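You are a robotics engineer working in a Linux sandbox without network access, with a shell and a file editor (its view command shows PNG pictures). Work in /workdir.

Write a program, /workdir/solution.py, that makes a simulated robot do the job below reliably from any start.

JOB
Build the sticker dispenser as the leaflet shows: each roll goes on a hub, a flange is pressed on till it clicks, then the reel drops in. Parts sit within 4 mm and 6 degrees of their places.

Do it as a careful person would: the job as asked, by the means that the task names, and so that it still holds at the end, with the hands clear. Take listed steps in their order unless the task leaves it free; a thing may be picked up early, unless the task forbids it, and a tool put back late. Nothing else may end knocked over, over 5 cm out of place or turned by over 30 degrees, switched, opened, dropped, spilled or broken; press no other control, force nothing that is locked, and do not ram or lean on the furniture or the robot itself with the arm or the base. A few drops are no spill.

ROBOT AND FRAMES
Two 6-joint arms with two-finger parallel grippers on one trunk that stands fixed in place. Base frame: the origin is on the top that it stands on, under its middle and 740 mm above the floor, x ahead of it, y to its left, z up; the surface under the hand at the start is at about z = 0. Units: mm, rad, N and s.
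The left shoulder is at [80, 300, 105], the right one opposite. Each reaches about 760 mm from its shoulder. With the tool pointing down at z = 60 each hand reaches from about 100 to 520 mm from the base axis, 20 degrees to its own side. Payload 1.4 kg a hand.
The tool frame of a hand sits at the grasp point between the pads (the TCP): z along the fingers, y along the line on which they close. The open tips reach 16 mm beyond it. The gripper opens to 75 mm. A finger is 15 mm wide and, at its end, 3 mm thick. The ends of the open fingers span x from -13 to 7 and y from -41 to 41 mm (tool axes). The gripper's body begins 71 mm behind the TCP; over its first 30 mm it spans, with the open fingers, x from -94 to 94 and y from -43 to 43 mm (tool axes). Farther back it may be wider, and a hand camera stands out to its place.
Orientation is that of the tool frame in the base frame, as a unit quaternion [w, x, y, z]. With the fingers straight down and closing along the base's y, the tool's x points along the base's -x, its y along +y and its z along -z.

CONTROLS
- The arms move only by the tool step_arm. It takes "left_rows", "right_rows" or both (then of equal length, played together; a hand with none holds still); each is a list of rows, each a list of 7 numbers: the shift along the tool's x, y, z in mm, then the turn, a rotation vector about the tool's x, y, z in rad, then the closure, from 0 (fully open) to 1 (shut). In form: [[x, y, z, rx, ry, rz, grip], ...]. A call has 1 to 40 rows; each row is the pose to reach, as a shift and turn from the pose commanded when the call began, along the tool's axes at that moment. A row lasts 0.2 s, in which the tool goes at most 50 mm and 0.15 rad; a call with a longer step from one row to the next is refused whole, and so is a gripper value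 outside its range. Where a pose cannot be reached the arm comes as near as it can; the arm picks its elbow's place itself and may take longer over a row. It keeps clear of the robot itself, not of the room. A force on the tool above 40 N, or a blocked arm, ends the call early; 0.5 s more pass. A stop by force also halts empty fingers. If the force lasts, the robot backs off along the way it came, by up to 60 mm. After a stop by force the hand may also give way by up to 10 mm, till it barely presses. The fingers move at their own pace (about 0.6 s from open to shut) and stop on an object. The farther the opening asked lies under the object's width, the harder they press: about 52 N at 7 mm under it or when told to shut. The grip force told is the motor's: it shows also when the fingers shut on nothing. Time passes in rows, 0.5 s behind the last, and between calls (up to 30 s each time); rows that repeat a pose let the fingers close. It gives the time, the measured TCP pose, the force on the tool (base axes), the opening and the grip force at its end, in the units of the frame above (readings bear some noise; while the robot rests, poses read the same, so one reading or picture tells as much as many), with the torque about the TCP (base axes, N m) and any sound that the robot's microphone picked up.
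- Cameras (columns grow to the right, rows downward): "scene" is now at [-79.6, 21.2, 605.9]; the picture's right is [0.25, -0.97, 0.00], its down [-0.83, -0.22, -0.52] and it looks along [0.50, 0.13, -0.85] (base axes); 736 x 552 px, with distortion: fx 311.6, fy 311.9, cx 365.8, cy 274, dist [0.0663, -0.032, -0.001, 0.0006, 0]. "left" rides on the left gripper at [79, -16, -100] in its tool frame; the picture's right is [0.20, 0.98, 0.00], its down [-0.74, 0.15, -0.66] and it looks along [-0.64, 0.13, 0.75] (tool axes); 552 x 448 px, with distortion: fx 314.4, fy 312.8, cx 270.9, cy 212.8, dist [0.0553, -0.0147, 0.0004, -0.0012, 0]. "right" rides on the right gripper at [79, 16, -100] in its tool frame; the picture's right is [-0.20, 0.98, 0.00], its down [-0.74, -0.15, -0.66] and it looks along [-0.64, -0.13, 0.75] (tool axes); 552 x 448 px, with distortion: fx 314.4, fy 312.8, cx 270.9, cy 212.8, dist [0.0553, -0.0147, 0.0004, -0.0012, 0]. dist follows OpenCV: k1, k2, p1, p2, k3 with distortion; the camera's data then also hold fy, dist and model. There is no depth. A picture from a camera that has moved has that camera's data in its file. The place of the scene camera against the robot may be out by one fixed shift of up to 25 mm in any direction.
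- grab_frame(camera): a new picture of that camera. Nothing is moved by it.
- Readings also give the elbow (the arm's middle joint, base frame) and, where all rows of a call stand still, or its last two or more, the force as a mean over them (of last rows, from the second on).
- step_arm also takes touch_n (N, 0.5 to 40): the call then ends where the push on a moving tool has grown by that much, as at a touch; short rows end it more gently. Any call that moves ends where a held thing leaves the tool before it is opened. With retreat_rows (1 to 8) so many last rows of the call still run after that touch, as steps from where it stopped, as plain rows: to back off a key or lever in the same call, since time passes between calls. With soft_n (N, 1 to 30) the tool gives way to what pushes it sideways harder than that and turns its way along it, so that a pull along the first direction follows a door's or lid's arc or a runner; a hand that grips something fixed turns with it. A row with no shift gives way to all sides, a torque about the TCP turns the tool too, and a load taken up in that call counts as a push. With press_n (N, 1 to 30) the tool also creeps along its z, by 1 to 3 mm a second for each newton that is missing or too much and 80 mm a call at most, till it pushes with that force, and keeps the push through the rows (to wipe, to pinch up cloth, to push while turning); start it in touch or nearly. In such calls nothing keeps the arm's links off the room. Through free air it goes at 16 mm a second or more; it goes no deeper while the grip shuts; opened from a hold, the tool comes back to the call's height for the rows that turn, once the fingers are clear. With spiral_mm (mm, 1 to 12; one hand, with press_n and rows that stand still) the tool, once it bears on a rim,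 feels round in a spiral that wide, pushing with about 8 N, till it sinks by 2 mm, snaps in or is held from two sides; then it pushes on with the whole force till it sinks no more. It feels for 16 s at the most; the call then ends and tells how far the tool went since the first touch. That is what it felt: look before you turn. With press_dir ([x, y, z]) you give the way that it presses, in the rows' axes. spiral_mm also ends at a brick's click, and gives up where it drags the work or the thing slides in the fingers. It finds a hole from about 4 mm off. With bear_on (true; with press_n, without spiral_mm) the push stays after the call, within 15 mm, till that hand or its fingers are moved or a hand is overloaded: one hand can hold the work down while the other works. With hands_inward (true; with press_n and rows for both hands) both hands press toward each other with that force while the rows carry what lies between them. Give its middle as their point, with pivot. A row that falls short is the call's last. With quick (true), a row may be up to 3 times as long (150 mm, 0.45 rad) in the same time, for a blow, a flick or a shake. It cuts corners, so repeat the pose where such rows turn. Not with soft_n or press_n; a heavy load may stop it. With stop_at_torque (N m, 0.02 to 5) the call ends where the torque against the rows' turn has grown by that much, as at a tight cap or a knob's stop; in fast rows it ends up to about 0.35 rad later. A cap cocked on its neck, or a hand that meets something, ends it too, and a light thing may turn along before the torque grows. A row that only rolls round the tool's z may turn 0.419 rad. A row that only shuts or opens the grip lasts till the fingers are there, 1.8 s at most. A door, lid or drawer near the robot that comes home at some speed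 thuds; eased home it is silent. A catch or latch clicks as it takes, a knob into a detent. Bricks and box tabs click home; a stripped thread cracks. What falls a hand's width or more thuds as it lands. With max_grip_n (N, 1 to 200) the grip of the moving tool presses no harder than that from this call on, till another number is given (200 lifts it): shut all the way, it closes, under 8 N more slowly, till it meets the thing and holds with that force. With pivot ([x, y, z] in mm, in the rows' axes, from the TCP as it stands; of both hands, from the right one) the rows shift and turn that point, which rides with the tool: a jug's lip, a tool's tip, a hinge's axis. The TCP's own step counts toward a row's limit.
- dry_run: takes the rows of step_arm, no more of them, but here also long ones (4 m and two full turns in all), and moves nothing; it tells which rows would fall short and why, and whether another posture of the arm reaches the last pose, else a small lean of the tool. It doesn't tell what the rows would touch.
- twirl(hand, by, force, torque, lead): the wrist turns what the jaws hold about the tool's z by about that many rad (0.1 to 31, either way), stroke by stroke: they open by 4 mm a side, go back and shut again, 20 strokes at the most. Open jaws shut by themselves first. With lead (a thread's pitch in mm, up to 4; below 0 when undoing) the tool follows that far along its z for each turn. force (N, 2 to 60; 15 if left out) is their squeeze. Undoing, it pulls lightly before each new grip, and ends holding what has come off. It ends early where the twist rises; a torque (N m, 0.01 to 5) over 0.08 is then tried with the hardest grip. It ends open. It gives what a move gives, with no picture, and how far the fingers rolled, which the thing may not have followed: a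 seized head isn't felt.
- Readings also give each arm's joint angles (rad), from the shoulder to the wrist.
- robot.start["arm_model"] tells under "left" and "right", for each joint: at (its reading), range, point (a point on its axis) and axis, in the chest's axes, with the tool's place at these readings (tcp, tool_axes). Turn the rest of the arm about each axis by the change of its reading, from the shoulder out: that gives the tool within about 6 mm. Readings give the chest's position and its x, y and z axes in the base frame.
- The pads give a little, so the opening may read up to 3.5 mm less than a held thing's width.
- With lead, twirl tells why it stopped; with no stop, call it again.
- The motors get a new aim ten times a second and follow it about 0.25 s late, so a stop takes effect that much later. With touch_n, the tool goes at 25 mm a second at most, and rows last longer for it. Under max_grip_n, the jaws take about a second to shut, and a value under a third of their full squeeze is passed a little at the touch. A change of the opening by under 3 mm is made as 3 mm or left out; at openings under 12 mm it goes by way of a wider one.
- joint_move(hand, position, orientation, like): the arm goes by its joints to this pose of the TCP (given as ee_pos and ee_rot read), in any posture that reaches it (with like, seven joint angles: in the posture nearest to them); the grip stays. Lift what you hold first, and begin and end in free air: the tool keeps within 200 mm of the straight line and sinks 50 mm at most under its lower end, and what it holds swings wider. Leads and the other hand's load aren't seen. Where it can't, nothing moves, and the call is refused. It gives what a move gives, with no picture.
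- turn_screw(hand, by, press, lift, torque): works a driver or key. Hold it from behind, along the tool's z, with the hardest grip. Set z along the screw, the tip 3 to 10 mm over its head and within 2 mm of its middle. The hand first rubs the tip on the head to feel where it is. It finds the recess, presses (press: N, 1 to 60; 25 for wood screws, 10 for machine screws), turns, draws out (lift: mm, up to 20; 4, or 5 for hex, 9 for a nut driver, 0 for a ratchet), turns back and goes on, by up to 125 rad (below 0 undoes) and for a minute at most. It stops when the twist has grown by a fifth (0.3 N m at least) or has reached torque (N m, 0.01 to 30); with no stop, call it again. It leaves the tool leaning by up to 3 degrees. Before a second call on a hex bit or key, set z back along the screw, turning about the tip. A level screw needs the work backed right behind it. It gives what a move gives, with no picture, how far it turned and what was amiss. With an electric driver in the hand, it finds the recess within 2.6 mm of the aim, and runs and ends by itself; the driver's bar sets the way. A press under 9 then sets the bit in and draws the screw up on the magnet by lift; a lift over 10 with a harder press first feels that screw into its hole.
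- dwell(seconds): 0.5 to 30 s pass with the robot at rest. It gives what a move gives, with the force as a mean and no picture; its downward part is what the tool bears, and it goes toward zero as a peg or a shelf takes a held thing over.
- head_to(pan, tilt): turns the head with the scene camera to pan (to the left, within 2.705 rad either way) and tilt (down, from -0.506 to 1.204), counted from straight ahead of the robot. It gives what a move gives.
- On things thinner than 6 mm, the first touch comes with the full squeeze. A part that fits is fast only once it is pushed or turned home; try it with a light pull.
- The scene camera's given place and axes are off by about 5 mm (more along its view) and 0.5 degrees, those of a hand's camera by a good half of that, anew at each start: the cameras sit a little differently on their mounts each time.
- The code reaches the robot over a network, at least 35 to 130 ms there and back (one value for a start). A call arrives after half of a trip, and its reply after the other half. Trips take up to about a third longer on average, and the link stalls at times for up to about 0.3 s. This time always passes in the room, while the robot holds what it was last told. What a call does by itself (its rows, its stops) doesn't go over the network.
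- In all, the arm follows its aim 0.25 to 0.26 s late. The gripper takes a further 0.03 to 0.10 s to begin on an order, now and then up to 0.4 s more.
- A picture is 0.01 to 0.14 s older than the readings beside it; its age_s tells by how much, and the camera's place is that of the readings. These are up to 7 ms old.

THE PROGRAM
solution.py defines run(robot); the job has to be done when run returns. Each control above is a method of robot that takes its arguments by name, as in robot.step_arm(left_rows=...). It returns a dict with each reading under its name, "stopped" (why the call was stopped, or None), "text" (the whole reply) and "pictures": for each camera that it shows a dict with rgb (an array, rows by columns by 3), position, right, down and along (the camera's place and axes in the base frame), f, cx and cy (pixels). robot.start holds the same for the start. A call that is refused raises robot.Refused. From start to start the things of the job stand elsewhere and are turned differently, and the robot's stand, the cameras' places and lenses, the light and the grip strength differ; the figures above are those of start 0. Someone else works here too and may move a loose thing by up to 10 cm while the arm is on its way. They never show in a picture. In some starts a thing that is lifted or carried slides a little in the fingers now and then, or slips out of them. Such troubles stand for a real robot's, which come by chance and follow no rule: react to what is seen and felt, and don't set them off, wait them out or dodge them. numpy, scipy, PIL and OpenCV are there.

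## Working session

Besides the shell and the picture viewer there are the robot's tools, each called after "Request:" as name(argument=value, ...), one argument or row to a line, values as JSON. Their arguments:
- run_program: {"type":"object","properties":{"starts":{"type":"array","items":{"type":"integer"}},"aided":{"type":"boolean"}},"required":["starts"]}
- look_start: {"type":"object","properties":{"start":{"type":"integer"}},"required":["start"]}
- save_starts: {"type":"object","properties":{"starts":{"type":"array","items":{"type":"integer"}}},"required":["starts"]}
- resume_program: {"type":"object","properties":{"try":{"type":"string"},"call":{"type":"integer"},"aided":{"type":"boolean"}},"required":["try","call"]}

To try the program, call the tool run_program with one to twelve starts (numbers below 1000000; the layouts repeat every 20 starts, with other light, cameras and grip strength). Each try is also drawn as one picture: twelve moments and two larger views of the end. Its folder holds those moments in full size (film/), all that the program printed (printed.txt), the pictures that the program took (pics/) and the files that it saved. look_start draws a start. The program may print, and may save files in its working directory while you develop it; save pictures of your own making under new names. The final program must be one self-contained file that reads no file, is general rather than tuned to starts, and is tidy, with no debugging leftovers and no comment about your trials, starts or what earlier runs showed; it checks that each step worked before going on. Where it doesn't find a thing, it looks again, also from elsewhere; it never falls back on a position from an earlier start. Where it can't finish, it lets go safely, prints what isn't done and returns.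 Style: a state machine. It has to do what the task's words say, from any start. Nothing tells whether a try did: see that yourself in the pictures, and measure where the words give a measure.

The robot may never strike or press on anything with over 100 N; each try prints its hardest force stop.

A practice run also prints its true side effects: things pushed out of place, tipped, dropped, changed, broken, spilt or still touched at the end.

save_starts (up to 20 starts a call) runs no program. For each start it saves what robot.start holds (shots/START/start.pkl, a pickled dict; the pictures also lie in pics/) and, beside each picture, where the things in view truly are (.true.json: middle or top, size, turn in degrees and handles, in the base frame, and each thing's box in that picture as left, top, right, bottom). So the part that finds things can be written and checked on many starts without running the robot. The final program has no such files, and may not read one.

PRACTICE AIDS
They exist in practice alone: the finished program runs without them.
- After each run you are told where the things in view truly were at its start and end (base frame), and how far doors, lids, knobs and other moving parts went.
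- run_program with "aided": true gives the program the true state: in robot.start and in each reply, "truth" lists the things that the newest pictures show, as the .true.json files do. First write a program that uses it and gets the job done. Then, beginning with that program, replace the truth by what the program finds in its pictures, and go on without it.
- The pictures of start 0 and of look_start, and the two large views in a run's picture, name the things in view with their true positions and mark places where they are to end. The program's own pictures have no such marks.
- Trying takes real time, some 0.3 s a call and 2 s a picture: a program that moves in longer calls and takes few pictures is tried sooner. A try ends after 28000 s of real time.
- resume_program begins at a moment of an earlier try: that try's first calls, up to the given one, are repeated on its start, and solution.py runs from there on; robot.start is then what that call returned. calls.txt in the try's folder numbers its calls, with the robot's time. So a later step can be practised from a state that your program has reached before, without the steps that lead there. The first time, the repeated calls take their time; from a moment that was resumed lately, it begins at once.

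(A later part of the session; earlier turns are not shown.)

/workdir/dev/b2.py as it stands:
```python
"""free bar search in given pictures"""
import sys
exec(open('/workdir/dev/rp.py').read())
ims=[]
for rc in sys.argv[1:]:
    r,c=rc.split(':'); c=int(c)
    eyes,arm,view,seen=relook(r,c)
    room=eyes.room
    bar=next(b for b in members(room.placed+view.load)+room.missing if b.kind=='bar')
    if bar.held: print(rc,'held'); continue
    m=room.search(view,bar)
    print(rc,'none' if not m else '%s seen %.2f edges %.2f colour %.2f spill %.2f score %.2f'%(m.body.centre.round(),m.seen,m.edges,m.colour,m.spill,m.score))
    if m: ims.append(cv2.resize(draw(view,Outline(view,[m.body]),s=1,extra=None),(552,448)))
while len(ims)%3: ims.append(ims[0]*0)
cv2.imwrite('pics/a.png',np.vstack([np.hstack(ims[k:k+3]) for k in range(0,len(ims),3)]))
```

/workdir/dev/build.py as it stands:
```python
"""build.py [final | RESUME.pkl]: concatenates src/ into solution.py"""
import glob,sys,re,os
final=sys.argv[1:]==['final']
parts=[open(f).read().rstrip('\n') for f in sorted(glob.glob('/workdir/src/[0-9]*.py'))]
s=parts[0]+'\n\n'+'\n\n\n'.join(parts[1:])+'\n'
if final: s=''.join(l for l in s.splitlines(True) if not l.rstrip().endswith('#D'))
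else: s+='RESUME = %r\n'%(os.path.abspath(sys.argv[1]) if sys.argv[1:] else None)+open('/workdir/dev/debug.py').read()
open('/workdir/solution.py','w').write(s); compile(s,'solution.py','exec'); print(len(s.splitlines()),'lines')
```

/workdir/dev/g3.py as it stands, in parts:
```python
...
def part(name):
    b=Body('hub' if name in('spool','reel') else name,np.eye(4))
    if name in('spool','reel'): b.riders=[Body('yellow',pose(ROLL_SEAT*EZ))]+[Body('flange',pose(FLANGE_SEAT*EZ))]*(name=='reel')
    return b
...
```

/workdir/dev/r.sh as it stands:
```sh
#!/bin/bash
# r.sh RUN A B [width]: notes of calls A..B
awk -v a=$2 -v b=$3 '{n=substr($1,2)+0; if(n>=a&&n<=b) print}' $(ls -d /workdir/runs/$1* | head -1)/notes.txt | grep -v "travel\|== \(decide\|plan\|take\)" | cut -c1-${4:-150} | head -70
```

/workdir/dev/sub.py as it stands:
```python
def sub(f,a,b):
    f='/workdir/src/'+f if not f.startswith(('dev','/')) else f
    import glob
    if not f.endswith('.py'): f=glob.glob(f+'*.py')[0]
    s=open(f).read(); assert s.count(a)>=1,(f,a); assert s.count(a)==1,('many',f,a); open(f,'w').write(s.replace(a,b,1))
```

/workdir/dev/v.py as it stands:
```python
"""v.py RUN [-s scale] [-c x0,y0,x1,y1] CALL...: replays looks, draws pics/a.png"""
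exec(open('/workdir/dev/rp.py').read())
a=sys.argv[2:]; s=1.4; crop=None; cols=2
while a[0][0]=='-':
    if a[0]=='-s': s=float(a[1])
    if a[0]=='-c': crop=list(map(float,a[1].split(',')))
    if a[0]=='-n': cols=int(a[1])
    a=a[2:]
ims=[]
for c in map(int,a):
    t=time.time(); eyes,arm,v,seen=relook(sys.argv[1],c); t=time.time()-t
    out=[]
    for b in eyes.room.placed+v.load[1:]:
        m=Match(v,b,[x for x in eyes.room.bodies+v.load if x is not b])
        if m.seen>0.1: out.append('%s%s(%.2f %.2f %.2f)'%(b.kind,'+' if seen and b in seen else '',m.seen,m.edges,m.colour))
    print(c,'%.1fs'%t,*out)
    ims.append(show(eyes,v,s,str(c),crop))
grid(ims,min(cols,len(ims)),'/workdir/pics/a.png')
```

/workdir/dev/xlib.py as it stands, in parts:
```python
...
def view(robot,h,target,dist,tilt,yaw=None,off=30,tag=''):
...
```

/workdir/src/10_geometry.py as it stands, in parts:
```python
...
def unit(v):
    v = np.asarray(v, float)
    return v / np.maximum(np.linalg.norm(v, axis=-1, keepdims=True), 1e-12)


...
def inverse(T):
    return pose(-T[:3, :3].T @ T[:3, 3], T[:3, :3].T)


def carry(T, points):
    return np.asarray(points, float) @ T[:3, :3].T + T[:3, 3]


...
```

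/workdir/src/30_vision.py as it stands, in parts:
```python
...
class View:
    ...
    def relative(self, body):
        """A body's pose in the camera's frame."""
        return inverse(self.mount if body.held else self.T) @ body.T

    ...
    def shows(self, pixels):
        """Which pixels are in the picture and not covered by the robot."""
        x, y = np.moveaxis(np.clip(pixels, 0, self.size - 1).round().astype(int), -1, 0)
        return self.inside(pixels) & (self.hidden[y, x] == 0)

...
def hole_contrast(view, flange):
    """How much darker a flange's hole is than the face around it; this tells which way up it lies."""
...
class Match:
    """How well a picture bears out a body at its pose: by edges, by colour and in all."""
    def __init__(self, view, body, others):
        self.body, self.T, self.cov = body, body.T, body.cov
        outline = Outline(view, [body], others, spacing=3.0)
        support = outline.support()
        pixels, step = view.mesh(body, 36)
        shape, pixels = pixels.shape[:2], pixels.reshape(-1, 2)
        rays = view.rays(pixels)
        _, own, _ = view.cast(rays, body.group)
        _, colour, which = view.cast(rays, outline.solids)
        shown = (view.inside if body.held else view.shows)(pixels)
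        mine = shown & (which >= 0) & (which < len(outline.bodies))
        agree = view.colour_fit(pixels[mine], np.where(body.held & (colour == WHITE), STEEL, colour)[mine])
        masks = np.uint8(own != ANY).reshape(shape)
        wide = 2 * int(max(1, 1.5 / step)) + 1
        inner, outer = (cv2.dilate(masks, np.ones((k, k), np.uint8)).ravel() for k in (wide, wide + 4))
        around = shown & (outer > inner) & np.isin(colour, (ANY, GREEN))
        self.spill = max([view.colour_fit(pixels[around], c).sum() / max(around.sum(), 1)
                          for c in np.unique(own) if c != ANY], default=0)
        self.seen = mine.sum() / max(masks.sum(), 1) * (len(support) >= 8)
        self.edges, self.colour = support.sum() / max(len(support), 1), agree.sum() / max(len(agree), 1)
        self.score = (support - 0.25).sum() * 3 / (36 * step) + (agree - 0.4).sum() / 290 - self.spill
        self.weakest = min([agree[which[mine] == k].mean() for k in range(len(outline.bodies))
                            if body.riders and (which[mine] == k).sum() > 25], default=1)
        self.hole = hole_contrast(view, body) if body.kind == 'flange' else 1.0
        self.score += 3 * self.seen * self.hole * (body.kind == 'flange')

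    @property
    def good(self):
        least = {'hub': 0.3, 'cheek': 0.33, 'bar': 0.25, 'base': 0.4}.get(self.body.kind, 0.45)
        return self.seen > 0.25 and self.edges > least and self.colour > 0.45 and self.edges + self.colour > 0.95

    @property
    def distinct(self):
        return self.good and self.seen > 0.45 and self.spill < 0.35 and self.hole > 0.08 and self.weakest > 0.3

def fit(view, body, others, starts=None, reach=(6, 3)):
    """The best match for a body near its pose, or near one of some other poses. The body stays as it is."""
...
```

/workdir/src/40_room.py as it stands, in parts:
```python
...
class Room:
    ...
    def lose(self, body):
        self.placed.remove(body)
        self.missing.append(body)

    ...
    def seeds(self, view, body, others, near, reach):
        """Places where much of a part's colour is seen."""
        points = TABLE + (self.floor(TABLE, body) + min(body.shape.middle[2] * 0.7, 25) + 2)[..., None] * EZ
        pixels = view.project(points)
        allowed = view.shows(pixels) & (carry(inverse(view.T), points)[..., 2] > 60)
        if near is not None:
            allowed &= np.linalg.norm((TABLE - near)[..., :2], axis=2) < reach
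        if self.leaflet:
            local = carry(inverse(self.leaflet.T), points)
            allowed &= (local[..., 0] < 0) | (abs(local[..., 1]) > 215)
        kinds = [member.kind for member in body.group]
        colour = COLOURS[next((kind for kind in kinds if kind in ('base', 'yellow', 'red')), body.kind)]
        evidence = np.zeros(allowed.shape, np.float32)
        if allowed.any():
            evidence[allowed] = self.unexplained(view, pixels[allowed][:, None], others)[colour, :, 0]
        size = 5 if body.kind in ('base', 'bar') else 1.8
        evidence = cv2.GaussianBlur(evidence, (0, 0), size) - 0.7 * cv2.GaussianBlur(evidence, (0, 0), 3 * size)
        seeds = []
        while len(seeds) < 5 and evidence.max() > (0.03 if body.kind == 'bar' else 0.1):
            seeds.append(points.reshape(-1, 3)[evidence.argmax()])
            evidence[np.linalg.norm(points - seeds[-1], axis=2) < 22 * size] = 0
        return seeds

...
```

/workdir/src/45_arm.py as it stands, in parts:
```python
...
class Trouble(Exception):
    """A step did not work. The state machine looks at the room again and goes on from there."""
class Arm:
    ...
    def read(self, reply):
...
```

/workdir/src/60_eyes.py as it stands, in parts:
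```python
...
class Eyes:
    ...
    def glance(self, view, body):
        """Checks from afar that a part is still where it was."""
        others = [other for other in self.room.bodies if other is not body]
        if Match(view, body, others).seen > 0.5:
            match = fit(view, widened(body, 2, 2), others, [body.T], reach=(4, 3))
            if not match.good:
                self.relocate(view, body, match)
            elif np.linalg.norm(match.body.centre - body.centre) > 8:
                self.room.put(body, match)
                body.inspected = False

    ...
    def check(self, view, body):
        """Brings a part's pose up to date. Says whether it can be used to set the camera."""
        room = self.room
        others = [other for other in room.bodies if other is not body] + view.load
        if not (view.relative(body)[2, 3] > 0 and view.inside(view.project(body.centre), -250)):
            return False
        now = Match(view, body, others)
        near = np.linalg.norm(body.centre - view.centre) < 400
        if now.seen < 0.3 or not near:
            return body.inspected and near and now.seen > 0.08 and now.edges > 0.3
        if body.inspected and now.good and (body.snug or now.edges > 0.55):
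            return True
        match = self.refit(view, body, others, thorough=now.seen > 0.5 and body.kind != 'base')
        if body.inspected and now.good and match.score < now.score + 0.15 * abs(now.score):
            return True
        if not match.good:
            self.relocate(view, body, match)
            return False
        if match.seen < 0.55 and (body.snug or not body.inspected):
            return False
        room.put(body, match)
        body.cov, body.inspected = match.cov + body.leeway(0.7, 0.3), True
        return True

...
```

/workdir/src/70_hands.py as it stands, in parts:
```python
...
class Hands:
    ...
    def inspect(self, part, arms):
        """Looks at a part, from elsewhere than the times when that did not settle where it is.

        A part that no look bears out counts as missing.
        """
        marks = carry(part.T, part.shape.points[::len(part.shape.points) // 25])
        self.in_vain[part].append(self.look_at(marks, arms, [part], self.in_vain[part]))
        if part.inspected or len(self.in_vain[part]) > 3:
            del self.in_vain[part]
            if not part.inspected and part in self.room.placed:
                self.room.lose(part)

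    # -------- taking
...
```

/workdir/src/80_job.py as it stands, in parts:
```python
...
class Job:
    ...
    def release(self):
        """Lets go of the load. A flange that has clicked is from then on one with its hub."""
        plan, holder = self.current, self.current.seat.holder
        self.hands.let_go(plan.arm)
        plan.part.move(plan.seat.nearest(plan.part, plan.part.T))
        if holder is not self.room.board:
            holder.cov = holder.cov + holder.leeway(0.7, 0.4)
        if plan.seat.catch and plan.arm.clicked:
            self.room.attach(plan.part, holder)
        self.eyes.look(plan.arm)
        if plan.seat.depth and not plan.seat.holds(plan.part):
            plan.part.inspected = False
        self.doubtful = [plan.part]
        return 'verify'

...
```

```bash
cd /workdir; python3 - <<'E'
exec(open('/workdir/dev/sub.py').read())
sub('30',"""        self.hole = hole_contrast(view, body) if body.kind == 'flange' else 1.0
        self.score += 3 * self.seen * self.hole * (body.kind == 'flange')

    @property
    def good(self):
        least = {'hub': 0.3, 'cheek': 0.33, 'bar': 0.25, 'base': 0.4}.get(self.body.kind, 0.45)
        return self.seen > 0.25 and self.edges > least and self.colour > 0.45 and self.edges + self.colour > 0.95
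""","""        self.hole = hole_contrast(view, body) if body.kind == 'flange' else 1.0
        self.score += 3 * self.seen * self.hole * (body.kind == 'flange')
        self.far = np.linalg.norm(view.relative(body)[:3, 3]) > 450

    @property
    def good(self):
        least = {'hub': 0.3, 'cheek': 0.33, 'base': 0.4}.get(self.body.kind, 0.45)
        if self.body.kind == 'bar':
            least = (0.05 if self.far else 0.25) if self.body.snug else (0.25 if self.far else 0.4)
        return self.seen > 0.25 and self.edges > least and self.colour > 0.45 and self.edges + self.colour > 0.92
""")
sub('60',"""        if Match(view, body, others).seen > 0.5:
            match = fit(""","""        now = Match(view, body, others)
        if now.seen > 0.5 and not (body.snug and now.good):
            match = fit(""")
sub('40',"""        allowed = view.shows(pixels) & (carry(inverse(view.T), points)[..., 2] > 60)
""","""        steep = unit(view.centre - points)[..., 2] > 0.35
        allowed = view.shows(pixels) & steep & (carry(inverse(view.T), points)[..., 2] > 60)
""")
sub('70',"""            part.inspected = False
            raise Trouble('the %s was not gripped' % part.kind)""","""            self.room.lose(part)
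            raise Trouble('the %s was not gripped' % part.kind)""")
E
grep -n "def recover" -A26 src/80_job.py | tail -6; python3 dev/build.py; python3 dev/b2.py 026_start33:134 026_start36:330; python3 dev/v.py 026_start33 86 | cut -c1-200
```

```text
260-            self.hands.park(arm)
261-        self.eyes.overview()
262-        return 'search' if self.room.missing else 'decide'
263-
264-    # -------- ending
265-
2600 lines
026_start33:134 none
026_start36:330 [ 238. -218.   20.] seen 1.00 edges 0.71 colour 0.89 spill 0.00 score 1.50
86 0.6s base(0.90 0.65 0.93) red(1.00 0.77 0.76) hub(1.00 0.56 0.95) hub(0.47 0.36 0.82) flange(1.00 0.78 0.98) bar(1.00 0.16 0.93)
```

```bash
cd /workdir; python3 - <<'E'
exec(open('/workdir/dev/sub.py').read())
sub('30',"self.edges + self.colour > 0.92","self.edges + self.colour > 0.95")
sub('70',"""            self.room.lose(part)
            raise Trouble('the %s was not gripped' % part.kind)""","""            part.inspected = False
            if arm.gap < 1.2:
                self.room.lose(part)
            raise Trouble('the %s was not gripped' % part.kind)""")
E
dev/r.sh 031 262 273 200; cat src/50_planner.py | sed -n 1,273p
```

```text
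[262 445s]   look 23 l [ 2.2  0.5 -0.8] [-0.2 -0.4  0.3] bh
[262 445s] == verify (117/470)
[262 445s] left hub True True true [-185.   -40.    45.5] err [-0.3 -0.  -1.4]
[263 445s]   overview 24
[263 445s] PLAN the red roll | red [438.6 119.5  20. ] left lean -24 cost 7.15 to [335.4 -89.5  33. ] hub
[265 454s]   look 25 l [ 1.4 -1.5  3.2] [-0.5 -0.2  0.1] r
[265 454s] take miss 36.0 [ 1.7 -0.1 -0.3] [ 0.3 -0.8  0.3]
[267 458s] at grasp [0.7 0.6 0.2]
[268 460s] gap 53.1 54 26.1
[270 462s]   look 26 l [ 0.7 -0.3  1.2] [-0.2 -0.2  0.1] r red[0.8 0.1 1. ]
[270 462s] == bring (129/483)
[270 462s] TROUBLE there is no free way for the left arm
[270 462s] == recover (129/484)
[273 468s]   look 27 l [0.4 0.1 0.5] [-0.1 -0.1  0.1] r
[273 468s] == bring (134/489)
# ---------------------------------------------------------------- grasps

class Grasp:
    """A part's pose in the tool frame: one of its points between the pads, its top leaning towards the camera."""

    def __init__(self, point, lean, width, spin=0, depth=7.0, cost=0.0):
        R = turn(-EY * lean * DEG) @ DOWN @ turn(EZ * spin * DEG)
        self.T, self.lean, self.width, self.cost = pose(EZ * depth - R @ point, R), lean, width, cost

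    def as_held(self, T):
        grasp = copy(self)
        grasp.T = T
        return grasp


def roll_grasps():
    return [Grasp((0, 0, 21), lean, 54) for lean in range(-84, 85, 12)]


GRASPS = {
    'yellow': roll_grasps(), 'red': roll_grasps(),
    'hub': [Grasp((0, 0, 52), lean, 24) for lean in range(-120, 73, 12)] + [Grasp((0, 0, 57), 84, 24, depth=9)]
    + [Grasp((0, 0, 2), lean, 10, depth=10, cost=2) for lean in (90, 102, 114)],
    'spool': [Grasp((0, 0, 78), lean, 10, depth=9) for lean in range(-96, 49, 12)],
    'reel': [Grasp((0, 0, 36.5), lean, 54, cost=(54 - lean) / 4) for lean in (42, 46, 50, 54)]
    + [Grasp((0, 0, 43), lean, 54, cost=2 * (lean > 90)) for lean in (-110, -90, 66, 78, 90, 102, 114)],
    'flange': [Grasp((0, 0, 3.2), lean, 20, depth=TIP + 5.5 * np.tan(abs(lean) * DEG), cost=abs(lean + 6) / 25)
               for lean in (-18, -12, -6, 0, 8)],
    'bar': [Grasp((0, 0, at), lean, 11, depth=depth, cost=at / 40 + depth / 4)
            for at, depth in product((30, 47), (5, 9.5, 11.5)) for lean in (60, 75, 90, 105, 120)],
    'cheek': [Grasp((0, 2, 57), lean, 10, spin) for lean in range(-48, 49, 12) for spin in (90, -90)]
    + [Grasp((0, 34.3, 64), lean, 21, spin, depth=13, cost=2) for lean in (-50, -42, 42, 50) for spin in (0, 180)],
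}


def grasps_for(part):
    return GRASPS[(part.kind, 'spool', 'reel')[len(part.riders)]]


@lru_cache(maxsize=None)
def symmetries(kind):
    """The poses in which a part looks as it does in its own frame."""
    if kind == 'cheek':
        return np.eye(4)[None]
    spins = [yawed((0, 0, 0), a) for a in np.arange(24) * 15 * DEG]
    flip = pose(2 * SHAPES[kind].middle, turn(EX * np.pi))
    return np.array(spins + [T @ flip for T in spins if kind in ('yellow', 'red', 'bar')])


# ---------------------------------------------------------------- planning

def surface(bodies):
    """Points all over some bodies."""
    return np.vstack([carry(body.T, body.shape.edges(eye)[0][k::9])
                      for body in members(bodies) for k, eye in ((0, 999 * EX), (4, 999 * EY))])


def spread_over(poses, points):
    return (points @ poses[:, :3, :3].transpose(0, 2, 1) + poses[:, None, :3, 3]).reshape(-1, 3)


def clearance(obstacles, poses, points, radii, far=20.0):
    """How near some balls on the tool come to the obstacles or the table, at each of the tool's poses."""
    points, radii = spread_over(poses, points), np.tile(radii, len(poses))
    room = np.minimum(distance(obstacles, points, far + radii), points[:, 2]) - radii
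    return room.reshape(len(poses), -1).min(1)


def awkwardness(q):
    """The cost of working at these joint angles; endless where they leave no room to correct."""
    room, cramped = slack(q), 30 - elbow_room(q)
    cost = 12 * np.maximum(0.25 - room, 0) + 0.15 * q[..., 5] ** 2 + 0.3 * (q[..., 4] - np.pi / 2) ** 2
    return np.where((room > 0.05) & (cramped < 22), cost + 0.2 * np.maximum(cramped, 0), np.inf)


class Stance:
    """A tool pose T at which a part is taken or left. The empty hand comes and goes along its fingers."""

    BACK = 36.0

    def __init__(self, T, cost, opening):
        self.T, self.cost, self.opening = T, cost, opening

    @property
    def hover(self):
        return self.T @ pose((0, 0, -self.BACK))


class Station:
    """A pose of a part, from or to which it goes straight up or down by rise, among some obstacles."""

    def __init__(self, room, part, T, rise, obstacles, taking, blocked=False):
        self.room, self.part, self.rise, self.taking, self.blocked = room, part.twin(T), rise, taking, blocked
        self.obstacles = [body for body in obstacles + room.posts
                          if np.linalg.norm(body.centre - self.part.centre) < body.shape.radius + 380]
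        self.known = {}

    def options(self, arm, grasp):
        """The tool's poses for a grasp, the cheapest for the arm first, and the best stance if known."""
        if (arm, grasp) not in self.known:
            poses = self.part.T @ symmetries(self.part.kind) @ inverse(grasp.T)
            ways = np.array([poses, poses @ pose((0, 0, -Stance.BACK)), pose((0, 0, self.rise)) @ poses])
            cost = awkwardness(arm.joints(ways)).max(0) + 1.2 * (1 + poses[:, 2, 2])
            cost += (1.5 if self.taking else 4) * np.maximum(poses[:, 2, :3] @ arm.mount[:3, 2] + 0.5, 0)
            points, radii = hand_cloud(arm.name, grasp.width)
            cost[((poses[:, 2, :3] @ points.T + poses[:, 2, 3:] - radii).min(1) < 1) | self.blocked] = np.inf
            order = np.argsort(cost)
            self.known[arm, grasp] = [poses[order], cost[order], None]
        return self.known[arm, grasp]

    def bound(self, arm, grasp):
        _, costs, best = self.options(arm, grasp)
        return best.cost if best else costs[0]

    def stance(self, arm, grasp):
        entry = self.options(arm, grasp)
        if entry[2] is None:
            best = Stance(None, np.inf, 0)
            for T, cost in zip(*entry[:2]):
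                if cost >= best.cost - 0.1:
                    break
                for spare, extra in ((20, 0), (11, 1)) if self.taking else ((9, 0),):
                    opening = min(grasp.width + spare, OPEN)
                    total = cost + extra
                    total += self.crowding(arm, T, grasp.width, opening) if total < best.cost else np.inf
                    best = Stance(T, total, opening) if total < best.cost else best
            entry[2] = best
        return entry[2]

    def is_open(self, arms):
        """Whether any hand can work here at all."""
        return any(self.stance(*pair).cost < np.inf for pair in product(arms, grasps_for(self.part)))

    def crowding(self, arm, T, width, opening):
        """The cost of how near the hand comes to other things on its ways in and out."""
        empty = np.array([T @ pose((0, 0, -back)) for back in (0, 10, 22, Stance.BACK)])
        laden = np.array([shifted(T, EZ * up) for up in np.linspace(0, self.rise, 4)])
        opened, closed = hand_cloud(arm.name, opening), hand_cloud(arm.name, width)
        room = clearance(self.obstacles, empty, *opened).min()
        if room > 1:
            room = min(room, clearance(self.obstacles, laden, *closed).min())
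        if room <= 1 or clearance(self.part.group, empty, *opened, far=3).min() < -0.5:
            return np.inf
        cloth = (self.room.over_clutter(carry(T, opened[0])) - opened[1]).min()
        return 8 / room + 0.05 * max(-cloth, 0)


class Leg:
    """One arm takes a part with one grasp and leaves it elsewhere."""

    def __init__(self, arm, grasp, take, leave):
        self.arm, self.grasp, self.take = arm, grasp, take
        self.cost = 3 + grasp.cost + arm.mishaps[grasp] + take.cost + leave.cost


def best_leg(arms, grasps, start, end, limit=np.inf):
    """The cheapest leg between two stations, or None if there is none under the limit."""
    def bound(pair):
        first, second = (start, end) if len(start.known) > len(end.known) else (end, start)
        cost = 3 + pair[1].cost + first.bound(*pair)
        return cost + second.bound(*pair) if cost < limit else np.inf
    best = None
    for pair in sorted(product(arms, grasps), key=bound):
        if bound(pair) < limit - 0.3 and end.stance(*pair) and bound(pair) < limit - 0.3:
            leg = Leg(*pair, start.stance(*pair), end.stance(*pair))
            if leg.cost < limit:
                best, limit = leg, leg.cost
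    return best


def way_clearance(room, arm, path, obstacles):
    """For each set of joint angles, how near the arm and its load come to anything."""
    points, radii = hand_cloud(arm.name, round(arm.gap))
    if arm.load:
        load = surface([arm.load])
        points, radii = np.vstack([points, load]), np.r_[radii, np.zeros(len(load))]
    poses = np.array([arm.pose_at(q) for q in path])
    links = np.array([skeleton(arm.side, q)[0][2:] for q in path]).reshape(-1, 3)
    cloth = (room.over_clutter(spread_over(poses, points)).reshape(len(path), -1) - radii).min(1)
    return np.min([clearance(obstacles, poses, points, radii, far=30), np.maximum(cloth + 20, 12),
                   distance(obstacles, links, 80).reshape(len(path), -1).min(1) - 45], axis=0)


def route(room, arm, start, goal, obstacles):
    """Joint angles that lead from start to goal with room to spare, or None.

    The arm rises by its shoulder, swings over and comes down again; it may fold up on the way.
    """
    ends = way_clearance(room, arm, [start, goal], obstacles)
    tips = np.array([arm.pose_at(q)[:3, 3] for q in (start, goal)])
    checked = {}

    def spare(a, b):
        key = a.tobytes() + b.tobytes()
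        if key not in checked:
            path = np.linspace(a, b, 3 + int(span(arm.side, a, b) / 14))
            away = np.linalg.norm(np.array([arm.pose_at(q)[:3, 3] for q in path])[:, None] - tips, axis=2)
            wanted = np.minimum(25, (ends - 2 + 0.25 * away).min(1))
            barred = slack(path[1:]).min() < -0.03 or elbow_room(path[1:]).min() < -5
            checked[key] = (way_clearance(room, arm, path, obstacles) - wanted).min() - 99 * barred
        return checked[key]

    rises = sorted(product((0, 0.12, 0.25, 0.42, 0.65), repeat=2), key=sum)
    best = (-9, None)
    for folded, (a, b) in product((False, True), rises):
        corners = [start, start - SHOULDER * a, goal - SHOULDER * b, goal]
        if folded:
            corners[2:2] = [np.r_[q[0], FOLDED[1:4], q[4:]] for q in (start, goal)]
        corners = [start] + [q for last, q in zip(corners, corners[1:]) if abs(q - last).max() > 1e-6]
        least = 0.0
        for p, q in zip(corners, corners[1:]):
            least = min(least, spare(p, q)) if least > best[0] else least
        if least > best[0]:
            best = (least, corners[1:])
        if least == 0:
            break
    return best[1]


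def hidden_share(eye, marks, bodies):
    """The share of some points that bodies hide from an eye."""
    far, rays = np.linalg.norm(marks - eye, axis=1), unit(marks - eye)
    hits = [body.shape.cast(carry(inverse(body.T), eye), rays @ body.T[:3, :3])[0] for body in bodies]
    return np.mean(np.min(hits, axis=0) < far - 4)


def viewpoint(room, arm, marks, own, used):
    """Joint angles at which the hand's camera sees some points best from well above, and their cost.

    The points are those of the own bodies. Places from which the camera has looked before are avoided.
    """
    point, obstacles = marks.mean(0), members(room.bodies) + room.posts
    heading = np.arctan2(*(point - foot_of(arm.side))[1::-1])
    poses, costs = [], []
    for away, tilt, off, roll in product((215, 260, 330), range(-15, 50, 15), (20, 32), (0, -35, 35, -70, 70)):
        R = tilted(point, heading, tilt * DEG)[:3, :3] @ turn(EZ * roll * DEG)
        ray = R @ [-np.sin(off * DEG), 0.15 * arm.side * np.sin(off * DEG), np.cos(off * DEG)]
        T = pose(point - away * ray - R @ arm.mount[:3, 3], R)
        seen = carry(inverse(T @ arm.mount), marks)
        cut = (abs(seen[:, :2]) > seen[:, 2:] * (0.78, 0.62)).any(1).mean()
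        stale = sum(np.linalg.norm(point - away * ray - eye) < 70 for eye in used)
        poses.append(T)
        costs.append(away / 60 + 3 * abs(ray[2] + 0.8) + 5 * cut + 2 * stale + 99 * (T[2, 3] < 135))
    angles = arm.joints(np.array(poses))
    costs, best = np.array(costs) + awkwardness(angles), (None, 50)
    for k in np.argsort(costs)[:50]:
        if costs[k] < best[1]:
            hand = [body.twin(poses[k] @ body.T) for body in [gripper_body(arm.name, arm.gap if arm.load else OPEN), arm.load] if body]
            screens = [body for body in obstacles if body not in members(own)] + members(hand)
            cost = costs[k] + 5 * hidden_share((poses[k] @ arm.mount)[:3, 3], marks, screens)
            if cost < best[1] and way_clearance(room, arm, [angles[k]], obstacles)[0] > 22:
                best = (angles[k], cost)
    return best


def free_spots(room, part, count=8):
    """Level places on the board or in front of it, well apart, with room for a part."""
    points = carry(room.board.T, list(product((-200, -85, -50, -15, 20, 55, 85), range(-285, 286, 15), [0])))
    points[:, 2] = room.floor(points)
    others = [body for body in members(room.placed) if body not in part.group]
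    holders = carry(room.board.T, [(*xy, 0) for xy in BLOCKS + STANDS + [(BAR_REST[0], y) for y in (-70, 70)]])
    free = np.min([distance(others, points + EZ * 8, 110), distance(room.posts, points, 170) - 60,
                   np.linalg.norm(points[:, None] - holders, axis=2).min(1) - 24], axis=0)
    free[(room.over_clutter(points) < 0) | (points[:, 0] < 130)] = 0
    spots = []
    while len(spots) < count and free.max() > 0.6 * part.shape.radius + 16:
        spots.append(points[free.argmax()])
        free[np.linalg.norm(points - spots[-1], axis=1) < 75] = 0
    return spots


FOLDED = joint_angles(1, tilted((340, 300, 235), 0, 28 * DEG))
PARKED = np.r_[-1.35, FOLDED[1:]]
```

```bash
cd /workdir; python3 dev/build.py
```

```text
2602 lines
```

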